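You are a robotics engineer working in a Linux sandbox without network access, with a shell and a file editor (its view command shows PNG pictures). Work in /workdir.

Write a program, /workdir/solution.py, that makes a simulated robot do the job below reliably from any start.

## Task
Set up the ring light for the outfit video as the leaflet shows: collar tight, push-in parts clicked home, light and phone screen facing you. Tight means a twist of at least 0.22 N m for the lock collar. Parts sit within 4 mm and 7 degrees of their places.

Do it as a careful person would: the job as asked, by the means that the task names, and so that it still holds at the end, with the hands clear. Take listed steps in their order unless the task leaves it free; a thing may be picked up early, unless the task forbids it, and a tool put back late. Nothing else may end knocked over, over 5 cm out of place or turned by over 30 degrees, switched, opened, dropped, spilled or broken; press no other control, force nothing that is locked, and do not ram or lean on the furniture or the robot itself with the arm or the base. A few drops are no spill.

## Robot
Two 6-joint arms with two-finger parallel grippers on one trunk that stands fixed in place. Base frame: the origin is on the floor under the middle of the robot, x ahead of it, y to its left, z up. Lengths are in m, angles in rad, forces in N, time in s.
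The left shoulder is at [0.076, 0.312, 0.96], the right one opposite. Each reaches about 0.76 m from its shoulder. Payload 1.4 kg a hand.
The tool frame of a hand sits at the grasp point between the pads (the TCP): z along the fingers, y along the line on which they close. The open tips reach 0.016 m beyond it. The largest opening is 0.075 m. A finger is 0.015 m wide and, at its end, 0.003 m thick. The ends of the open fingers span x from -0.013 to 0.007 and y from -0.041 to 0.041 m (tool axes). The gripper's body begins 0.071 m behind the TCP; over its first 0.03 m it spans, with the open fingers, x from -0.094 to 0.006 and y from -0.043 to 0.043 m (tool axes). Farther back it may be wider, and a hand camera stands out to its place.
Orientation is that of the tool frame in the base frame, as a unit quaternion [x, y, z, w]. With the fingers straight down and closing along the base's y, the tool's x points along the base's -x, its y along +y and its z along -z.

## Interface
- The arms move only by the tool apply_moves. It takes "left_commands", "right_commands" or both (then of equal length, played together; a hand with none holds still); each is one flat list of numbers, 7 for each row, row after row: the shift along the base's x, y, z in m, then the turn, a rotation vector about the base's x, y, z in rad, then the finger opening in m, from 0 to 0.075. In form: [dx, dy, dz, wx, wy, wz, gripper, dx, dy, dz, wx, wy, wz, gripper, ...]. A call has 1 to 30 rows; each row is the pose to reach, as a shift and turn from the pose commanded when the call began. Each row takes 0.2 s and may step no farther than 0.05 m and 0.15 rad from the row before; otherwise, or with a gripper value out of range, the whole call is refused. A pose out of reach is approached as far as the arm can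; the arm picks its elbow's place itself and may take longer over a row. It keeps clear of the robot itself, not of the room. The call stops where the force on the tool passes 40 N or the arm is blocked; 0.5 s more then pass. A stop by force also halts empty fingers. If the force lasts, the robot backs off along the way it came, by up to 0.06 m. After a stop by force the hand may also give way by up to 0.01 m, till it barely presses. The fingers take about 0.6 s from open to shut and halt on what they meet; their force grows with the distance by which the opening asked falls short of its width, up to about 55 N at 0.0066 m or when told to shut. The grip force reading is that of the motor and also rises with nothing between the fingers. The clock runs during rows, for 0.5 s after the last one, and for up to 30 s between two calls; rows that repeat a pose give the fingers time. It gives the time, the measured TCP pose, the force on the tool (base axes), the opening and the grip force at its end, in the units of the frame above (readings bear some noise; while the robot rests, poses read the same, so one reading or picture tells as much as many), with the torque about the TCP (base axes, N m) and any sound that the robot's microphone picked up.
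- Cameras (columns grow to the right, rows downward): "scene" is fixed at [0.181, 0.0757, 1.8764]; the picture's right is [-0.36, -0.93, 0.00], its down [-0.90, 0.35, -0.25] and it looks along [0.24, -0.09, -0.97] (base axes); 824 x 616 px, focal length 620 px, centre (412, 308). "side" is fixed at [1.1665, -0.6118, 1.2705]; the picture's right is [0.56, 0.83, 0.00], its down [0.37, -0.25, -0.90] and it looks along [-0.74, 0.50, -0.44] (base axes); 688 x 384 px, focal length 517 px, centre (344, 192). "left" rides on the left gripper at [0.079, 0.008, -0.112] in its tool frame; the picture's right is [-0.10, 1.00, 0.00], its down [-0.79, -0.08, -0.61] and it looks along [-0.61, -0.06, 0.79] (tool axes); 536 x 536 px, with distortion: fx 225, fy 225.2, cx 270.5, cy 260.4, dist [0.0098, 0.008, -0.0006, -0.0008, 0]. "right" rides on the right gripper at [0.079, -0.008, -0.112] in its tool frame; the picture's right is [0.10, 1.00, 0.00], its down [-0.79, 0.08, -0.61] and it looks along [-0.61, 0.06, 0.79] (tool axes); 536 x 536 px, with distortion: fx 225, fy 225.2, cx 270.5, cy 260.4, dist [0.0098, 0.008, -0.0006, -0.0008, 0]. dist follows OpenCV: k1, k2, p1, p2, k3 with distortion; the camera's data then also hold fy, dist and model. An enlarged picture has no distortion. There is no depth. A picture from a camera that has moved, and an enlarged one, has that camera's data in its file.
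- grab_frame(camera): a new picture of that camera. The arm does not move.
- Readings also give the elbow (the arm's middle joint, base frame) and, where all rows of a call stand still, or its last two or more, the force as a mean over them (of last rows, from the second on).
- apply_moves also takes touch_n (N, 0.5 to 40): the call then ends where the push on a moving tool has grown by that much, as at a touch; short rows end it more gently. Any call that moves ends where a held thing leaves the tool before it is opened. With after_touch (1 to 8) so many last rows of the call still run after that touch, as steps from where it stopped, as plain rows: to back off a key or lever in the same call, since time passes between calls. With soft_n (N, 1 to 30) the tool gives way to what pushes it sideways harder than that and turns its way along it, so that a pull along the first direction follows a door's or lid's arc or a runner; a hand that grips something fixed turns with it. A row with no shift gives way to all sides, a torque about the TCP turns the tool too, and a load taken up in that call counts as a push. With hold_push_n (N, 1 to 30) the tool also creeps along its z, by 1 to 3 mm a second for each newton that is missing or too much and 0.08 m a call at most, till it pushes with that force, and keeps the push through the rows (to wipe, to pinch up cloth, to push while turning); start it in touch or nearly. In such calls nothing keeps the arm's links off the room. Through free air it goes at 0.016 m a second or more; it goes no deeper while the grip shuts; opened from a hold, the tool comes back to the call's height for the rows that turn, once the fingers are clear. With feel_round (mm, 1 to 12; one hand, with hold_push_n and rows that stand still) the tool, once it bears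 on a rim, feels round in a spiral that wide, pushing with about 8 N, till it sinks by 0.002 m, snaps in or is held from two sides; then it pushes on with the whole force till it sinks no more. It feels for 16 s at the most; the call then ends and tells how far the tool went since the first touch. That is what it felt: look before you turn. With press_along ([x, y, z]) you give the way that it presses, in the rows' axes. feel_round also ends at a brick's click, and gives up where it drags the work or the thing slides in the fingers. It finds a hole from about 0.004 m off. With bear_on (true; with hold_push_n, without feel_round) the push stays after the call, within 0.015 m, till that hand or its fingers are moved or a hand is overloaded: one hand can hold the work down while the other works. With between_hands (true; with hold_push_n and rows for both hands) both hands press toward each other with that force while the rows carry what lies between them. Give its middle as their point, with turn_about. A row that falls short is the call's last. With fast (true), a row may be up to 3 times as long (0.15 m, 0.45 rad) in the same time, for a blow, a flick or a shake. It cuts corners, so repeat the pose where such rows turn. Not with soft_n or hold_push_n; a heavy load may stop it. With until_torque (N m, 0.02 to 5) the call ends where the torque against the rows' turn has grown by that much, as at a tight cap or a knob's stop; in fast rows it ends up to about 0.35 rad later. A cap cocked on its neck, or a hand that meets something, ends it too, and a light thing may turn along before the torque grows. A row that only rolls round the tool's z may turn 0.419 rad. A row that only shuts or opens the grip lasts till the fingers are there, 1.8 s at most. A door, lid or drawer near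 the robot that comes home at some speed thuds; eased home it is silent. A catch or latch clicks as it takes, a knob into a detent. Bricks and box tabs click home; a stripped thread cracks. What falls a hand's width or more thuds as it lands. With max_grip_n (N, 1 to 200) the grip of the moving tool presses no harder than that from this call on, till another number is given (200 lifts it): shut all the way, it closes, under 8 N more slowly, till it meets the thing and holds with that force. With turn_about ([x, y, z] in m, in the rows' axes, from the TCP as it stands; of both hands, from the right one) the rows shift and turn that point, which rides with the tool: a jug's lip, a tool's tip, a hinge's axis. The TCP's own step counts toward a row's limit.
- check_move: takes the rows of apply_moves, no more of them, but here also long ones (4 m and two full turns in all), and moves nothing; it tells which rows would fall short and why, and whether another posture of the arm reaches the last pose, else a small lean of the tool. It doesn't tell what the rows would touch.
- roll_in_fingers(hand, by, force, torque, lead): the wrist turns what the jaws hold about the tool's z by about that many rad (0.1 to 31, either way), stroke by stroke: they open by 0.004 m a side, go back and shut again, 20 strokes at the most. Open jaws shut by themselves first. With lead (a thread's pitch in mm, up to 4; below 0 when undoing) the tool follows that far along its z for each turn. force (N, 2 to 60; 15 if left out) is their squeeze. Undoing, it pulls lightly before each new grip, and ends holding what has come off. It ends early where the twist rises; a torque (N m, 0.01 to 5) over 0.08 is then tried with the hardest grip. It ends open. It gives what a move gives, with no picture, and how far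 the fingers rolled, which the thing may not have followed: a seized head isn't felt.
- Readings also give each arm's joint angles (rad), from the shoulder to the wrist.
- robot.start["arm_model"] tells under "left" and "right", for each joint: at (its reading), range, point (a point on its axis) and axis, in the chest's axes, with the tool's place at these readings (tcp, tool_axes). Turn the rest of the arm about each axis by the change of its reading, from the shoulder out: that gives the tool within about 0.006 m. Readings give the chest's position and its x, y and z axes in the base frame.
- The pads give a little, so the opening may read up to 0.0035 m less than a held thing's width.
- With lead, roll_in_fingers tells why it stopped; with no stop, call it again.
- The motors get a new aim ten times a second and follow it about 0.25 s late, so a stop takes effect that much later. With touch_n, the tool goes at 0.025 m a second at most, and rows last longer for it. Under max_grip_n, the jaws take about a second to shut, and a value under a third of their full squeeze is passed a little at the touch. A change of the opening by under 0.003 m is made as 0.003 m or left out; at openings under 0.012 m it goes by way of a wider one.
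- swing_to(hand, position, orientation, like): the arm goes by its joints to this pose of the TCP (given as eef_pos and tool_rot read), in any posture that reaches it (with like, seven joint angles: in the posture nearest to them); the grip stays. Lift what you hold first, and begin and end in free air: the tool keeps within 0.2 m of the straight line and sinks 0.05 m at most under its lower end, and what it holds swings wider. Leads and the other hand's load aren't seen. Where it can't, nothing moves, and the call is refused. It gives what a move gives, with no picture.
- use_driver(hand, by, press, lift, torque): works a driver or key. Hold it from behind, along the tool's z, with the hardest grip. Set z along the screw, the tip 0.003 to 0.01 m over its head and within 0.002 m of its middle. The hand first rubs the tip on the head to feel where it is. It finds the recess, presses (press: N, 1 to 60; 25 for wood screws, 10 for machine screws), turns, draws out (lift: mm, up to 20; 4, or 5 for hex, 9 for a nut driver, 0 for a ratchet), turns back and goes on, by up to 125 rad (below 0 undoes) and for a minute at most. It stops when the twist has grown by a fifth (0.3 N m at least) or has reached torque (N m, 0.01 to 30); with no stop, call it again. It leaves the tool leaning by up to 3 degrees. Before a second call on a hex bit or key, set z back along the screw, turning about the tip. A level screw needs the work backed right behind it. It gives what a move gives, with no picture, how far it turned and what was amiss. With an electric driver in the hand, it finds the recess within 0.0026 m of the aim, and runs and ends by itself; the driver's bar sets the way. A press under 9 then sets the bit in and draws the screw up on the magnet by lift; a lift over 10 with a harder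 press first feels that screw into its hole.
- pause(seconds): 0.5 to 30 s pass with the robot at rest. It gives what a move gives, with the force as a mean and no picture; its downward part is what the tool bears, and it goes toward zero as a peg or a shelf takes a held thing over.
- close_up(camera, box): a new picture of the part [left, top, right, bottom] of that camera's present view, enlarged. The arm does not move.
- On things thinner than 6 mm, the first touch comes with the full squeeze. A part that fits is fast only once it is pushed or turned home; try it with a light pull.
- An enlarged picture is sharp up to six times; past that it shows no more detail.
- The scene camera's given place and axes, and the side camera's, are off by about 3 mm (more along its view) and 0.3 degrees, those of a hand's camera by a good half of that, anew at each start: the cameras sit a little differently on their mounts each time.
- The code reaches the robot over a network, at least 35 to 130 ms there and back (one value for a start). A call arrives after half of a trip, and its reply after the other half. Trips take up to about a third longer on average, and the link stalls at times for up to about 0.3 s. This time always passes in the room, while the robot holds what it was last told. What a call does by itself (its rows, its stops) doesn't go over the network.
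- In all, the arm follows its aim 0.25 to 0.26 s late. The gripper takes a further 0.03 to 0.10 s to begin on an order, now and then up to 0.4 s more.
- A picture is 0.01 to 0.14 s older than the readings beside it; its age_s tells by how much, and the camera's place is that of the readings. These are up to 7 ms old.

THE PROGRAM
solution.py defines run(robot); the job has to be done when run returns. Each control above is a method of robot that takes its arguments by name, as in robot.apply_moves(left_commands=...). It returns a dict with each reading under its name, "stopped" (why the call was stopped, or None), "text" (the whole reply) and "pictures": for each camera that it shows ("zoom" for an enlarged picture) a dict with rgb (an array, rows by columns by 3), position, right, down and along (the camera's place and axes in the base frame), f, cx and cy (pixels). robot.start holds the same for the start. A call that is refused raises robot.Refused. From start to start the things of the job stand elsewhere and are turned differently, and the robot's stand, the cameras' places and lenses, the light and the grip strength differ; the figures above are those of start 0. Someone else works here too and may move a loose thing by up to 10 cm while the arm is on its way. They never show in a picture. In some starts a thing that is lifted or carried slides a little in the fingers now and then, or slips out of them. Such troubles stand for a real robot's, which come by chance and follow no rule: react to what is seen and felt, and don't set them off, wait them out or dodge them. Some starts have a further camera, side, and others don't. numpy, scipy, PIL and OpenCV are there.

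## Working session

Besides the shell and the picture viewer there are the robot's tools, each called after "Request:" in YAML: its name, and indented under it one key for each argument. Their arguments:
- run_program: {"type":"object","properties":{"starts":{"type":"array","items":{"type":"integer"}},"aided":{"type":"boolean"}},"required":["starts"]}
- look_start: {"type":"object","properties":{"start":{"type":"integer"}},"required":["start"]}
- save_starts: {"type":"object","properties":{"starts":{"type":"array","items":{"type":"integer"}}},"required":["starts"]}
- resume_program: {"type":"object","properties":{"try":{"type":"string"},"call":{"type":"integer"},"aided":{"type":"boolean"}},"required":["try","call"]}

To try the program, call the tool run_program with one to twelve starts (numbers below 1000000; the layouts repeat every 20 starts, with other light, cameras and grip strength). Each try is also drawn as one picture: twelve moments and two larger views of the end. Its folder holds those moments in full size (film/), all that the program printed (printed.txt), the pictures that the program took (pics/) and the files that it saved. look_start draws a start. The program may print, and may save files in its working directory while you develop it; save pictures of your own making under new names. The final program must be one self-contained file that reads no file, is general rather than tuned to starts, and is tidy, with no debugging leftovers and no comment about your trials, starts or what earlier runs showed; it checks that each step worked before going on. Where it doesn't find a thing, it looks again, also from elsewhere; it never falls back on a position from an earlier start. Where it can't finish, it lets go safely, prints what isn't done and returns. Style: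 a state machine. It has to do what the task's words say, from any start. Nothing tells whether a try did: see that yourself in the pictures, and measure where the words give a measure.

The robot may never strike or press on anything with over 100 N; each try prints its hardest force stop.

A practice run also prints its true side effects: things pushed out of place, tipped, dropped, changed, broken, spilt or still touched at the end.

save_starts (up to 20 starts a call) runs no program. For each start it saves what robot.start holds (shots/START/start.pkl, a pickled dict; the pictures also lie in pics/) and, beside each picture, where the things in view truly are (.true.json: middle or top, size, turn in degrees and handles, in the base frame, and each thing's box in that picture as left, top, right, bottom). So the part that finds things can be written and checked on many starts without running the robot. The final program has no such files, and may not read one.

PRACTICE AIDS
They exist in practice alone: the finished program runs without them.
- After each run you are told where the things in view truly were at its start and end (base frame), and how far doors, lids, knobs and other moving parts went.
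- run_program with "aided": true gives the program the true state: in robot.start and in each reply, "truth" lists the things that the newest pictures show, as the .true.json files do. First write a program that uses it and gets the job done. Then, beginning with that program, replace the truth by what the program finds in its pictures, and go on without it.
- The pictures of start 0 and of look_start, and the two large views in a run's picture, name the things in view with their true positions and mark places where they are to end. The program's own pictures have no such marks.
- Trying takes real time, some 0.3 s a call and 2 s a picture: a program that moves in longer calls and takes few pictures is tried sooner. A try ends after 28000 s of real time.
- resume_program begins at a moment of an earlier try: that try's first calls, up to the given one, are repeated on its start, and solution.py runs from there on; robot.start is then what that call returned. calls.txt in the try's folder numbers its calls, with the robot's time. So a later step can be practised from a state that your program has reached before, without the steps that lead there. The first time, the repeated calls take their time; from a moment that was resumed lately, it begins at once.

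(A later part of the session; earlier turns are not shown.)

View /workdir/v/a.jpg

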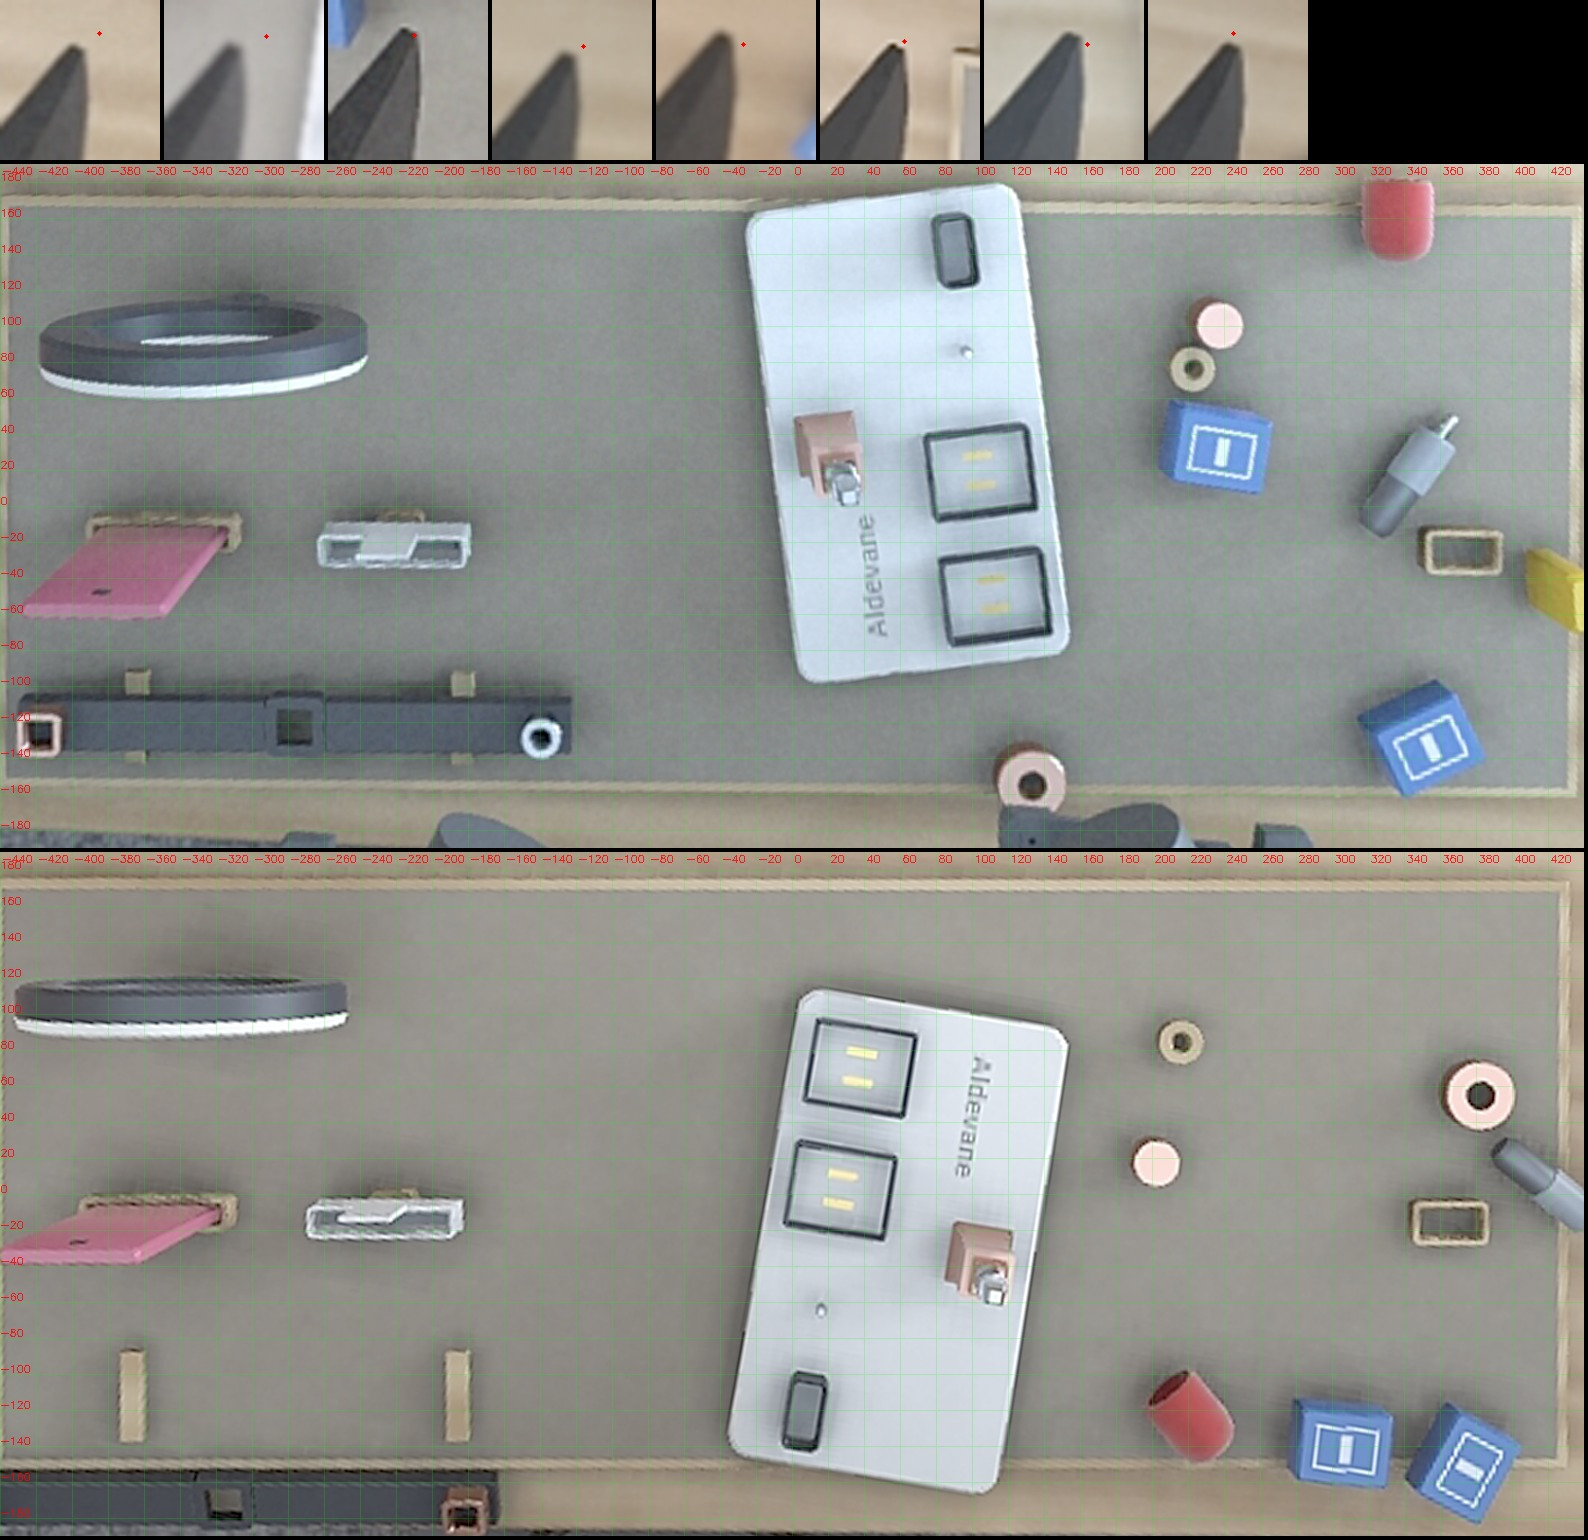

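```bash
cd /workdir; ls -la . dev; wc -l dev/*.py
```

```text
.:
total 40
drwxr-xr-x  8 agent agent 4096 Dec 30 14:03 .
drwxr-xr-x 22 root  root  4096 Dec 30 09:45 ..
drwxr-xr-x  3 agent agent 4096 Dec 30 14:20 dev
drwxr-xr-x  2 agent agent 4096 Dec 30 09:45 pics
drwxr-xr-x 12 agent agent 4096 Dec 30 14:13 runs
drwxr-xr-x 22 agent agent 4096 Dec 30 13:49 shots
-rw-r--r--  1 agent agent 2569 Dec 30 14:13 solution.py
drwxr-xr-x  3 agent agent 4096 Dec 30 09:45 start0
drwxr-xr-x  2 agent agent 4096 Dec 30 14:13 v

dev:
total 244
drwxr-xr-x 3 agent agent   4096 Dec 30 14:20 .
drwxr-xr-x 8 agent agent   4096 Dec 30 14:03 ..
drwxr-xr-x 2 agent agent   4096 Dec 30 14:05 __pycache__
-rw-r--r-- 1 agent agent 190639 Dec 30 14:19 armdata.pkl
-rw-r--r-- 1 agent agent   3133 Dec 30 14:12 fitmodel.py
-rw-r--r-- 1 agent agent  11454 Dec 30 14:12 geo.py
-rw-r--r-- 1 agent agent   1771 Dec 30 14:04 kin.py
-rw-r--r-- 1 agent agent   3655 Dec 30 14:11 models0.py
-rw-r--r-- 1 agent agent   2377 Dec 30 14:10 mont.py
-rw-r--r-- 1 agent agent   2394 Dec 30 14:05 probe.py
-rw-r--r-- 1 agent agent   1185 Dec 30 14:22 t1.py
-rw-r--r-- 1 agent agent   1782 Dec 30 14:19 t2.py
-rw-r--r-- 1 agent agent   1822 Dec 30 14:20 t3.py
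   49 dev/fitmodel.py
  200 dev/geo.py
   38 dev/kin.py
   42 dev/models0.py
   37 dev/mont.py
   39 dev/probe.py
   19 dev/t1.py
   26 dev/t2.py
   31 dev/t3.py
  481 total
```

```bash
cd /workdir/dev; cat kin.py; cat geo.py
```

```text
import numpy as np
from scipy.spatial.transform import Rotation as Ro
def rot(v): return Ro.from_rotvec(v).as_matrix()
def rv(R): return Ro.from_matrix(R).as_rotvec()
def rx(a): return rot([a,0,0])
def ry(a): return rot([0,a,0])
def rz(a): return rot([0,0,a])
def pose(R=None,p=(0,0,0)):
    T=np.eye(4)
    if R is not None: T[:3,:3]=R
    T[:3,3]=p; return T
def inv(T): return pose(T[:3,:3].T,-T[:3,:3].T@T[:3,3])
Y={'left':.3,'right':-.3}
LO=np.array([-2.58,-1.535,.035,-1.535,-1.535,-2.059]);HI=-LO.copy();HI[1]=2.059;HI[2]=3.054
def canon(side,q):
    q=np.array(q);s=-1 if side=='left' else 1
    return np.array([s*q[0],q[1],q[3],q[4],s*(q[5]-np.pi/2),s*q[6]])
def frames(side,q):
    T=pose(rz(q[0]),(.06,Y[side],.96));F=[T]
    for R,p in ((ry(q[1]),(.02,0,0)),(ry(q[2]),(0,0,.264)),(ry(q[3]),(-.06,0,.245)),(rx(q[4]),(0,0,.074)),(rz(q[5]),(0,0,.0353)),(None,(.044,0,.131))):
        T=T@pose(R,p);F.append(T)
    return F
def fk(side,q): return frames(side,q)[-1]
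def ik(side,T):
    R=T[:3,:3];W=T[:3,3]-R@[.044,0,.1663]-[.06,Y[side],.96]
    q1=np.arctan2(W[1],W[0]);Rl=rz(-q1)@R;z=Rl[:,2]
    q5=-np.arcsin(z[1]);ph=np.arctan2(z[0],z[2])%(2*np.pi)
    if ph>5.5: ph-=2*np.pi
    M=(ry(ph)@rx(q5)).T@Rl;q6=np.arctan2(M[1,0],M[0,0])
    r=np.hypot(W[0],W[1])-.02-.074*np.sin(ph);h=W[2]-.074*np.cos(ph)
    a,b=.264,np.hypot(.06,.245);c=(r*r+h*h-a*a-b*b)/(2*a*b)
    if abs(c)>1: return None
    e=np.arccos(c);q2=np.arctan2(r,h)-np.arctan2(b*np.sin(e),a+b*c);q3=e+np.arctan2(.06,.245)
    q=np.array([q1,q2,q3,ph-q2-q3,q5,q6])
    return q if (q>=LO).all() and (q<=HI).all() else None
DOWN=np.diag([-1.,1,-1])
def tool(yaw,tilt=0.): return rz(yaw)@ry(-tilt)@DOWN
def read(r,side): return pose(Ro.from_quat(r[side+'_tool_rot']).as_matrix(),r[side+'_eef_pos'])
import numpy as np, cv2
from kin import *

def cross(a, b):
    return np.stack([a[..., 1] * b[..., 2] - a[..., 2] * b[..., 1], a[..., 2] * b[..., 0] - a[..., 0] * b[..., 2],
                     a[..., 0] * b[..., 1] - a[..., 1] * b[..., 0]], -1)
def unit(v): return v / (np.linalg.norm(v, axis=-1, keepdims=True) + 1e-12)
def apply(T, X): return X @ T[:3, :3].T + T[:3, 3]
def twist(x, about):
    R = rot(x[3:]); return pose(R, about + x[:3] - R @ about)

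class Loft:
    def __init__(self, colour, section, profile, at=(0, 0, 0), turn=None, crease=24, arc=None):
        hx, hy, r = (section,) * 3 if np.isscalar(section) else section
        round_ = np.isscalar(section)
        k = arc or ((12 if r > 40 else 7 if r > 6 else 4) if round_ else 4 if r > 2.6 else 2 if r > .9 else 1)
        ang = np.concatenate([(c + np.arange(k + (not round_)) / k) * np.pi / 2 for c in range(4)])
        quad = np.repeat(np.arange(4), k + (not round_))
        sx, sy = np.array([1, -1, -1, 1])[quad], np.array([1, 1, -1, -1])[quad]
        rings = []
        for z, inset in profile:
            if inset is None:
                rings.append(np.tile([0., 0., z], (len(ang), 1)))
            else:
                c = r - inset if round_ else max(r - inset, .15)
                rings.append(np.c_[sx * (hx - inset - c) + c * np.cos(ang), sy * (hy - inset - c) + c * np.sin(ang), np.full(len(ang), z)])
        self.frame = pose(turn, np.array(at) / 1e3)
        self.colour = colour
        self.V = V = apply(self.frame, np.concatenate(rings) / 1e3)
        n, m = len(ang), len(profile)
        i, j = np.meshgrid(np.arange(m - 1), np.arange(n), indexing='ij')
        i, j = i.ravel(), j.ravel(); j1 = (j + 1) % n
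        self.F = F = np.c_[i * n + j, i * n + j1, (i + 1) * n + j1, (i + 1) * n + j]
        self.N = N = unit(cross(V[F[:, 2]] - V[F[:, 0]], V[F[:, 3]] - V[F[:, 1]]) * 1e6)
        below = np.where(i > 0, i - 1, m - 2 if profile[0] == profile[-1] else 0) * n + j
        E = np.r_[F[:, [0, 1]], F[:, [1, 2]]]
        EF = np.r_[np.c_[i * n + j, below], np.c_[i * n + j, i * n + j1]]
        keep = np.linalg.norm(V[E[:, 0]] - V[E[:, 1]], axis=1) > 1e-6
        self.E, self.EF = E[keep], EF[keep]
        bend = (N[self.EF[:, 0]] * N[self.EF[:, 1]]).sum(1)
        self.sharp = (bend < np.cos(np.radians(crease))) & ((np.arange(len(E)) < len(F))[keep] | (r < 2.6))

class Shape:
    def __init__(self, *lofts):
        self.lofts = lofts
        v0 = np.cumsum([0] + [len(l.V) for l in lofts]); f0 = np.cumsum([0] + [len(l.F) for l in lofts])
        self.V = np.concatenate([l.V for l in lofts]); self.N = np.concatenate([l.N for l in lofts])
        self.F = np.concatenate([l.F + a for l, a in zip(lofts, v0)])
        self.E = np.concatenate([l.E + a for l, a in zip(lofts, v0)])
        self.EF = np.concatenate([l.EF + a for l, a in zip(lofts, f0)])
        self.sharp = np.concatenate([l.sharp for l in lofts])
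        self.v0, self.f0 = v0, f0
        self.loft_of = np.repeat(np.arange(len(lofts)), np.diff(f0))
        self.D = (self.N * self.V[self.F[:, 0]]).sum(1)
        self.mid = (self.V.min(0) + self.V.max(0)) / 2
        self.radius = np.linalg.norm(self.V - self.mid, axis=1).max()

    def cast(self, eye, points, want=False):
        """Share of the way from eye to each point at which the ray first meets the shape (inf: never)."""
        d = points - eye
        first = np.full(len(d), np.inf); face = np.full(len(d), -1)
        gap = self.D - self.N @ eye
        dirs = unit(d); rel = self.V - eye
        for l in range(len(self.lofts)):
            v = unit(rel[self.v0[l]:self.v0[l + 1]]); axis = unit(v.mean(0)); cone = (v @ axis).min()
            near = np.flatnonzero(dirs @ axis >= cone - 1e-7) if cone > 0 else np.arange(len(d))
            f = self.f0[l] + np.flatnonzero(gap[self.f0[l]:self.f0[l + 1]] < 0)
            if not len(near) or not len(f): continue
            Q = rel[self.F[f]]; W = cross(np.roll(Q, -1, 1), Q)
            dn = d[near]
            inside = dn @ W[:, 0].T >= -1e-14
            for k in (1, 2, 3): inside &= dn @ W[:, k].T >= -1e-14
            a, b = np.nonzero(inside)
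            t = gap[f[b]] / np.minimum((dn[a] * self.N[f[b]]).sum(1), -1e-12)
            np.minimum.at(first, near[a], t)
            if want:
                best = t <= first[near[a]]; face[near[a[best]]] = f[b[best]]
        return (first, face) if want else first

class View:
    def __init__(self, pic):
        self.rgb = pic['rgb']; self.f, self.c = float(pic['f']), np.array([pic['cx'], pic['cy']], float)
        U, _, Vt = np.linalg.svd(np.c_[pic['right'], pic['down'], pic['along']])
        self.T = pose(U @ Vt, pic['position'])
        self.size = np.array(self.rgb.shape[1::-1])
        self.soft = cv2.GaussianBlur(self.rgb.astype('f4'), (0, 0), .9) + 25
        self.log = np.log(self.soft)
    def project(self, X, T=None):
        T = self.T if T is None else T
        P = (X - T[:3, 3]) @ T[:3, :3]; z = np.maximum(P[..., 2], 1e-3)
        return P[..., :2] / z[..., None] * self.f + self.c, z
    def ray(self, uv):
        uv = (np.asarray(uv, float) - self.c) / self.f
        return np.concatenate([uv, np.ones(uv.shape[:-1] + (1,))], -1) @ self.T[:3, :3].T
    def sample(self, img, uv):
        uv = (uv - .5).astype('f4')
        return cv2.remap(img, uv[..., 0], uv[..., 1], cv2.INTER_LINEAR, borderMode=cv2.BORDER_REPLICATE)

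def edge_points(view, shape, T, blockers=(), most=500, gap=3.):
    """Visible outline and crease points: dict of model points X, picture normals n, pixels uv, outline flags."""
    eye = apply(inv(T), view.T[:3, 3])
    front = shape.N @ eye > shape.D
    fa, fb = front[shape.EF[:, 0]], front[shape.EF[:, 1]]
    e = np.flatnonzero((fa != fb) | (fa & fb & shape.sharp))
    uv, z = view.project(apply(T, shape.V))
    a, b = shape.E[e].T
    ok = (z[a] > .02) & (z[b] > .02) & (np.maximum(uv[a], uv[b]) > 0).all(1) & (np.minimum(uv[a], uv[b]) < view.size).all(1)
    e, a, b = e[ok], a[ok], b[ok]
    length = np.minimum(np.linalg.norm(uv[b] - uv[a], axis=1), 900); ends = np.cumsum(length)
    total = ends[-1] if len(e) else 0.
    step = max(gap, total / (most * 1.7))
    s = np.arange(step / 2, total, step); k = np.searchsorted(ends, s)
    t = 1 - (ends[k] - s) / length[k]; e, a, b = e[k], a[k], b[k]
    X = shape.V[a] * (1 - t[:, None]) + shape.V[b] * t[:, None]
    W = apply(T, X); p, _ = view.project(W)
    keep = np.flatnonzero(((p > 4) & (p < view.size - 4)).all(1))
    far = np.linalg.norm(X - eye, axis=1)
    keep = keep[shape.cast(eye, X[keep]) > 1 - 4e-4 / far[keep]]
    for other, To in blockers:
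        if len(keep):
            Ti = inv(To); keep = keep[other.cast(apply(Ti, view.T[:3, 3]), apply(Ti, W[keep])) > 1 - 2e-3 / far[keep]]
    e, a, b = e[keep], a[keep], b[keep]
    along = unit(uv[b] - uv[a]); n = np.c_[-along[:, 1], along[:, 0]] * np.where(fa[e], 1, -1)[:, None]
    return dict(X=X[keep], uv=p[keep], n=n, outline=fa[e] != fb[e], a=a, b=b, t=t[keep], step=step,
                loft=shape.loft_of[shape.EF[e, 0]])

def edge_peaks(view, pts, reach, count=4):
    """Offsets along each normal at which the picture has an edge of that direction, and their strengths."""
    n = pts['n']; along = np.c_[n[:, 1], -n[:, 0]]
    s = np.arange(-reach - 2, reach + 3.)
    line = pts['uv'][:, None] + n[:, None] * s[None, :, None]
    lanes = [view.sample(view.soft, line + along[:, None] * k) for k in (-2., 0., 2.)]
    mean = sum(lanes) / 3
    g = np.sqrt(((mean[:, 2:] - mean[:, :-2]) ** 2).mean(2)) / 2
    side = np.sqrt(((lanes[2] - lanes[0]) ** 2).mean(2))[:, 2:-2] / 4
    mid, lo, hi = g[:, 1:-1], g[:, :-2], g[:, 2:]
    halo = cv2.dilate(g, np.ones((1, 9), 'u1'))[:, 1:-1]
    power = np.where((mid > lo) & (mid >= hi), np.maximum(mid - 1.5 * side - .15 * halo - .3, 0), 0) / mean[:, 2:-2].mean(2)
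    shift = s[2:-2] + .5 * (hi - lo) / np.maximum(2 * mid - lo - hi, 1e-6)
    power = power / (power + .02)
    top = np.argsort(-power, axis=1)[:, :count]
    return np.take_along_axis(shift, top, 1).clip(-reach - 1, reach + 1), np.take_along_axis(power, top, 1)

def best_shift(view, pts, reach):
    """Picture shift that lays the model's edges on the picture's."""
    k = max(1., reach / 14)
    small = cv2.resize(view.log, None, fx=1 / k, fy=1 / k, interpolation=cv2.INTER_AREA)
    gx, gy = cv2.Sobel(small, -1, 1, 0) / 8, cv2.Sobel(small, -1, 0, 1) / 8
    xx, yy, xy = (gx * gx).mean(2), (gy * gy).mean(2), (gx * gy).mean(2)
    m = np.sqrt(xx + yy) + 1e-6; w = 1 / (m * (m + .025))
    r = int(np.ceil(reach / k))
    field = np.pad(np.dstack([(xx - yy) * w, 2 * xy * w]), ((r + 1, r + 1), (r + 1, r + 1), (0, 0)))
    pick = slice(None, None, max(1, len(pts['uv']) // 250))
    uv, n = (pts['uv'][pick] / k).astype(int) + 1, pts['n'][pick]
    windows = np.lib.stride_tricks.sliding_window_view(field, (2 * r + 1, 2 * r + 1), (0, 1))[uv[:, 1], uv[:, 0]]
    score = np.einsum('ncij,nc->ij', windows, np.c_[n[:, 0] ** 2 - n[:, 1] ** 2, 2 * n[:, 0] * n[:, 1]].astype('f4')) / len(uv)
    o = np.arange(-r, r + 1)
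    i, j = np.unravel_index(np.argmax(score * (1 - .15 * (o[:, None] ** 2 + o ** 2) / r ** 2)), score.shape)
    return np.array([o[j], o[i]]) * k, score[i, j]

def linearise(view, T, pts, about):
    """Offsets of the model points along their normals, and how they change with a twist of the thing."""
    W = apply(T, pts['X']); P = (W - view.T[:3, 3]) @ view.T[:3, :3]; z = P[:, 2:].clip(1e-3)
    off = ((P[:, :2] / z * view.f + view.c - pts['uv']) * pts['n']).sum(1)
    g = (np.c_[pts['n'], -(pts['n'] * P[:, :2] / z).sum(1)] * view.f / z) @ view.T[:3, :3].T
    return off, np.c_[g, cross(W - about, g)]

def associate(off, peaks, sigma):
    r = peaks[0] - off[:, None]
    w = peaks[1] * np.exp(-.5 * (r / sigma) ** 2)
    total = w.sum(1)
    return (w * r).sum(1) / (total + 1e-9), total / (total + .2)

def fit_single(view, shape, T, reach=20, blockers=(), spread=(.01, .1), shift=True):
    """Dev: free pose of one thing in one view."""
    if shift:
        pts = edge_points(view, shape, T, blockers)
        if len(pts['X']) < 10: return T, 0, pts
        s, _ = best_shift(view, pts, reach); z = view.project(apply(T, shape.mid))[1]
        T = pose(None, view.T[:3, :2] @ s * z / view.f) @ T
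    T0 = T; about = apply(T, shape.mid); prior = np.diag(1 / np.repeat(spread, 3) ** 2)
    for sig in ((8, 6, 4), (4, 3, 2), (2, 1.5, 1), (1, 1, 1)) if shift else ((1.5, 1, 1),):
        pts = edge_points(view, shape, T, blockers)
        if len(pts['X']) < 10: return T, 0, pts
        peaks = edge_peaks(view, pts, int(2.5 * sig[0]) + 1)
        for s in np.repeat(sig, 3):
            off, J = linearise(view, T, pts, about); r, w = associate(off, peaks, s)
            x = np.r_[apply(T, shape.mid) - about, rv(T[:3, :3] @ T0[:3, :3].T)]
            k = w * 60 / len(w) / s ** 2
            T = twist(np.linalg.solve((J.T * k) @ J + prior, (J.T * k) @ r - prior @ x), about) @ T
    pts['r'], pts['w'], pts['J'] = r, w, J
    return T, w.mean(), pts

def draw(view, *sets, k=1):
    im = cv2.resize((255 * (view.rgb / 255.) ** .7).astype('u1'), None, fx=k, fy=k, interpolation=cv2.INTER_CUBIC)
    for pts in sets:
        for i, u in enumerate(pts['uv']):
            good = 'w' not in pts or pts['w'][i] > .4
            cv2.circle(im, tuple(((u * k - .5) * 16).astype(int)), 10, (0, 255, 0) if good else (255, 0, 255), -1, cv2.LINE_AA, 4)
    return im
```

```bash
cd /workdir/dev; cat models0.py; cat probe.py; cat mont.py
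```

```text
from geo import *
def solid(z0,z1,lo=(0,0),hi=(0,0)):
    p=[(z0,None)]
    p+=[(z0,lo[0]),(z0+lo[1],0)] if lo[0] else [(z0,0)]
    p+=[(z1-hi[1],0),(z1,hi[0])] if hi[0] else [(z1,0)]
    return p+[(z1,None)]
def tube(z0,z1,wall,lead=(0,0)):
    return [(z0,0),(z1,0)]+([(z1,wall-lead[0]),(z1-lead[1],wall)] if lead[0] else [(z1,wall)])+[(z0,wall),(z0,0)]
FWD=rx(np.pi/2)
def base(th=12,ch=2,cz=2,r=12,b1=-90,b2=-22,by=-35,bx=24,bh=29,bz=10,bw=3.3,bl=1.2,px=45,pz=12,pr=2.8,dx=100,dhx=19.7,dhy=10.5,dz=14,dw=3.2,dl=1.2,dr=6,py=45,fl=17,fz=8,pw=13,p1=72,tw=9.5,p2=84,tc=1.5,tr=8,p3=110,sw=5,sc=1.5,p4=129,cx=8,cy=8):
    return Shape(Loft('white',(130,75,r),solid(0,th,hi=(ch,cz))),
      *[Loft('black',(bx,bh,3),tube(th,th+bz,bw,(bl,2)),(x,by,0)) for x in (b1,b2)],
      *[Loft('gold',(2,cy,.2),solid(th,th+.3),(x+s*cx,by,0)) for x in (b1,b2) for s in (-1,1)],
      Loft('steel',pr,solid(th,th+pz,hi=(.8,1.5)),(px,by,0)),
      Loft('black',(dhx,dhy,dr),tube(th,th+dz,dw,(dl,2)),(dx,by,0)),
      Loft('copper',(pw,pw,2),[(th,None),(th,pw-fl),(th+fz,0),(p1,0),(p1,None)],(0,py,0)),
      Loft('copper',(tw,tw,.5),solid(p1,p2,hi=(tc,3)),(0,py,0)),
      Loft('steel',tr,solid(p2,p3,hi=(1,1)),(0,py,0)),
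      Loft('steel',(sw,sw,.5),solid(p3,p4,hi=(sc,3)),(0,py,0)))
def battery(h=26.5,r=3,c0=1.5,z0=2,c1=2,z1=3,lx=12,ly=17,lw=1.2,mx=7.5,my=3):
    return Shape(Loft('blue',(20,25,r),solid(0,h,(c0,z0),(c1,z1))),Loft('white',(lx,ly,.2),tube(h,h+.1,lw)),Loft('white',(mx,my,.2),solid(h,h+.1)))
def remote(hy=6.5,r=4,c0=1.5,z0=2,c1=2,z1=4,bz=35,br=7,bt=1):
    return Shape(Loft('yellow',(16,hy,r),solid(0,52,(c0,z0),(c1,z1))),Loft('black',br,solid(hy,hy+bt),(0,0,bz),FWD))
def knob(h=18.5,c=1.2,cz=3):
    return Shape(Loft('copper',13,[(10,None),(10,10),(0,10),(0,0),(h-cz,0),(h,c),(h,None)],crease=15))
def collar(c=1,w=11):
    return Shape(Loft('copper',19,[(0,w),(0,c),(c,0),(16-c,0),(16,c),(16,w),(0,w)]))
def mic(pr=3.5,pc=1.2,pz=3,z1=14,bc=1.5,bz=2,z2=46,hr=10,hc=3,hz=5):
    return Shape(Loft('steel',pr,solid(0,z1,(pc,pz))),Loft('grey',11,solid(z1,z2,(bc,bz))),Loft('dark',hr,solid(z2,78,hi=(hc,hz))))
def shield(hole=5.5,c0=2,z0=4,z1=32,c2=3,z2=39,c3=9):
    return Shape(Loft('red',18,[(30,None),(30,hole+2),(3,hole+2),(0,hole),(0,c0),(z0,0),(z1,0),(z2,c2),(44,c3),(44,None)],crease=50))
def cradle(pw=6,pz=14,fx=39.5,fy=9,fz=18,wx=39,wy=8,wz=40,ww=3.3,wl=1.7,tx=14,ty=6.5,tt=1.5,r=3.5):
    return Shape(Loft('white',(pw,pw,.5),solid(0,pz,(1.2,2))),Loft('white',(fx,fy,1),solid(pz,fz)),Loft('white',(wx,wy,r),tube(fz,wz,ww,(wl,3))),Loft('white',(tx,tt,1),solid(wz,78),(0,ty,0)))
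def ring(cz=103,w=25,b=-10,m=7,f=13,fi=3,sw=9,sz=17,nw=11,ny=9,nz=26):
    return Shape(Loft('black',80,[(b,w),(b,0),(m,0),(m,w),(b,w)],(0,0,cz),FWD),Loft('white',80,[(m,w),(m,0),(f,fi),(f,w-fi),(m,w)],(0,0,cz),FWD),
      Loft('black',(sw,sw,3),tube(0,sz,sw-5.3)),Loft('black',(nw,ny,1),solid(sz,nz)))
def phone(r=2.5,c0=1.5,z0=2,c1=1.5,z1=3,sx=32,sz=67,sc=71):
    return Shape(Loft('pink',(35,4,r),solid(0,142,(c0,z0),(c1,z1))),Loft('black',(sx,sz,.3),solid(4,4.2),(0,0,sc),FWD))
def bar(hy=13,h=12,bw=16,br=6,hw=6,e=150,cx=-138,sw=11.5,sr=4.5,w=5,l=1.5,mx=135,mr=10.5,mw=6.5,ml=2):
    return Shape(Loft('dark',(bw,bw,br),tube(0,h,hw)),*[Loft('dark',((e-bw)/2,hy,1),solid(0,h),(s*(e+bw)/2,0,0)) for s in (-1,1)],
      Loft('copper',(sw,sw,sr),tube(h,26,w,(l,2)),(cx,0,0)),Loft('steel',mr,tube(h,26,mw,(ml,2)),(mx,0,0)))
NAMES={'light stand base':base,'battery pack':battery,'shutter remote':remote,'dimmer knob':knob,'lock collar':collar,'microphone':mic,'microphone windshield':shield,'phone cradle':cradle,'ring light':ring,'phone':phone,'crossbar':bar}
import numpy as np,time,pickle
from kin import *
np.set_printoptions(precision=4,suppress=True,linewidth=170)
class B:
    def __init__(s,robot):
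        s.robot=robot;s.r=robot.start;s.cmd={h:read(s.r,h) for h in Y};s.g={h:s.r[h+'_width'] for h in Y};s.log=[]
    def go(s,h,T,g=None,step=.03,ang=.12,hold=0,**kw):
        if g is not None: s.g[h]=g
        while True:
            C=s.cmd[h];d=T[:3,3]-C[:3,3];w=rv(T[:3,:3]@C[:3,:3].T)
            n=max(1,int(np.ceil(max(np.linalg.norm(d)/step,np.linalg.norm(w)/ang))));m=min(n,30-hold)
            rows=[[*(d*k/n),*(w*k/n),min(s.g[h],.075)] for k in range(1,m+1)];rows+=[rows[-1]]*hold
            t=time.time();s.r=s.robot.apply_moves(**{h+'_commands':[float(x) for r in rows for x in r]},**kw);s.dt=time.time()-t
            s.cmd[h]=pose(rot(w*m/n)@C[:3,:3],C[:3,3]+d*m/n)
            if m==n or s.r['stopped']: break
        return s.r
    def show(s,h,tag=''):
        M=read(s.r,h);C=s.cmd[h]
        print(tag,'t=%.1f'%s.r['clock'],'real %.1f'%s.dt,'pos',M[:3,3],'err mm',((M[:3,3]-C[:3,3])*1e3).round(1),'deg',np.degrees(rv(M[:3,:3]@C[:3,:3].T)).round(2),'F',s.r[h+'_ft_force'],'w',s.r[h+'_width'],s.r['stopped'],list(s.r.get('pictures',{})))
def project(p,X):
    d=np.array(X)-p['position'];return np.array([p['cx']+p['f']*(d@p['right'])/(d@p['along']),p['cy']+p['f']*(d@p['down'])/(d@p['along'])])
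CAMP=np.array([.079,0,-.112])
def look_pose(h,X,az,el,dist,lean=.35):
    """camera looks along direction (az, el below horizontal); tool z is `lean` steeper than that ray"""
    v=np.array([np.cos(az)*np.cos(el),np.sin(az)*np.cos(el),-np.sin(el)])
    R=tool(az,np.pi/2-el-lean)
    return pose(R,np.array(X)-v*dist-R@CAMP)
def shoot(b,h,X,size,name):
    cam=h
    if h in Y:
        M=read(b.r,h);p0=b.robot.start['pictures'][h];M0=read(b.robot.start,h);D=M@inv(M0)
        p=dict(p0,position=D[:3,:3]@p0['position']+D[:3,3],**{k:D[:3,:3]@p0[k] for k in('right','down','along')})
    else: p=b.robot.start['pictures'][h]
    H,W=p['rgb'].shape[:2]
    u=project(p,X);r=size/2*p['f']/((np.array(X)-p['position'])@p['along'])
    box=[max(0,u[0]-r),max(0,u[1]-r),min(W,u[0]+r),min(H,u[1]+r)]
    try: z=b.robot.close_up(camera=cam,box=[int(v) for v in box])['pictures']['zoom']
    except Exception as e: print('refused',name,e);return
    b.log.append(dict(name=name,cam=h,pic=z,r={k:v for k,v in b.r.items() if k!='pictures'}))
import sys,pickle,numpy as np,cv2
def montage(ims,fn,cols=3,size=536):
    rows=(len(ims)+cols-1)//cols;W=np.zeros((rows*size,cols*size,3),np.uint8)
    for i,im in enumerate(ims):
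        s=size/max(im.shape[:2]);im=cv2.resize(im,None,fx=s,fy=s,interpolation=cv2.INTER_AREA if s<1 else cv2.INTER_CUBIC)[:size,:size]
        W[i//cols*size:i//cols*size+im.shape[0],i%cols*size:i%cols*size+im.shape[1]]=im
    cv2.imwrite(fn,W[:,:,::-1],[cv2.IMWRITE_JPEG_QUALITY,92])
def load(runs=('005_start0','005_start1','005_start13','005_start18')):
    L=[]
    for s in runs: L+=[dict(e,s=int(s.split('start')[1])) for e in pickle.load(open(f'/workdir/runs/{s}/log.pkl','rb'))]
    return L
def sq(im):
    h,w=im.shape[:2];m=min(h,w);return im[(h-m)//2:(h+m)//2,(w-m)//2:(w+m)//2]
import json
from kin import *
def truth(s,name,k=0):
    t=json.load(open(f'/workdir/shots/{s}/pics/000_scene.true.json'))['things']
    return [o for o in t if o['name']==name][k]
def rect(p,T,ax,ay,xr,yr,mm=5,grid=10):
    """picture resampled on the plane through T's origin spanned by its axes ax, ay; mm px per mm"""
    xs=np.arange(xr[0],xr[1],1/mm);ys=np.arange(yr[1],yr[0],-1/mm)
    X,Yy=np.meshgrid(xs,ys);P=T[:3,3]+X[...,None]*T[:3,ax]/1e3+Yy[...,None]*T[:3,ay]/1e3-p['position']
    z=P@p['along'];u=p['cx']+p['f']*(P@p['right'])/z-.5;v=p['cy']+p['f']*(P@p['down'])/z-.5
    im=cv2.remap(p['rgb'],u.astype('f4'),v.astype('f4'),cv2.INTER_CUBIC)
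    im=(255*(im/255.)**.65).astype('u1');o=im.copy()
    for x in range(int(np.ceil(xr[0]/grid))*grid,xr[1],grid):
        c=int((x-xr[0])*mm);cv2.line(o,(c,0),(c,9999),(0,255,0),1);cv2.putText(im,str(x),(c+2,10),0,.35,(255,0,0))
    for y in range(int(np.ceil(yr[0]/grid))*grid,yr[1],grid):
        c=int((yr[1]-y)*mm);cv2.line(o,(0,c),(9999,c),(0,255,0),1);cv2.putText(im,str(y),(0,c-2),0,.35,(255,0,0))
    return cv2.addWeighted(im,.8,o,.2,0)
def save(fn,*ims):
    h=max(i.shape[0] for i in ims);cv2.imwrite(fn,np.hstack([np.pad(i,((0,h-i.shape[0]),(0,4),(0,0))) for i in ims])[:,:,::-1],[cv2.IMWRITE_JPEG_QUALITY,92])
def stack(fn,*rows):
    R=[]
    for ims in rows:
        h=max(i.shape[0] for i in ims);R.append(np.hstack([np.pad(i,((0,h-i.shape[0]+4),(0,4),(0,0))) for i in ims]))
    w=max(r.shape[1] for r in R);cv2.imwrite(fn,np.vstack([np.pad(r,((0,0),(0,w-r.shape[1]),(0,0))) for r in R])[:,:,::-1],[cv2.IMWRITE_JPEG_QUALITY,92])
```

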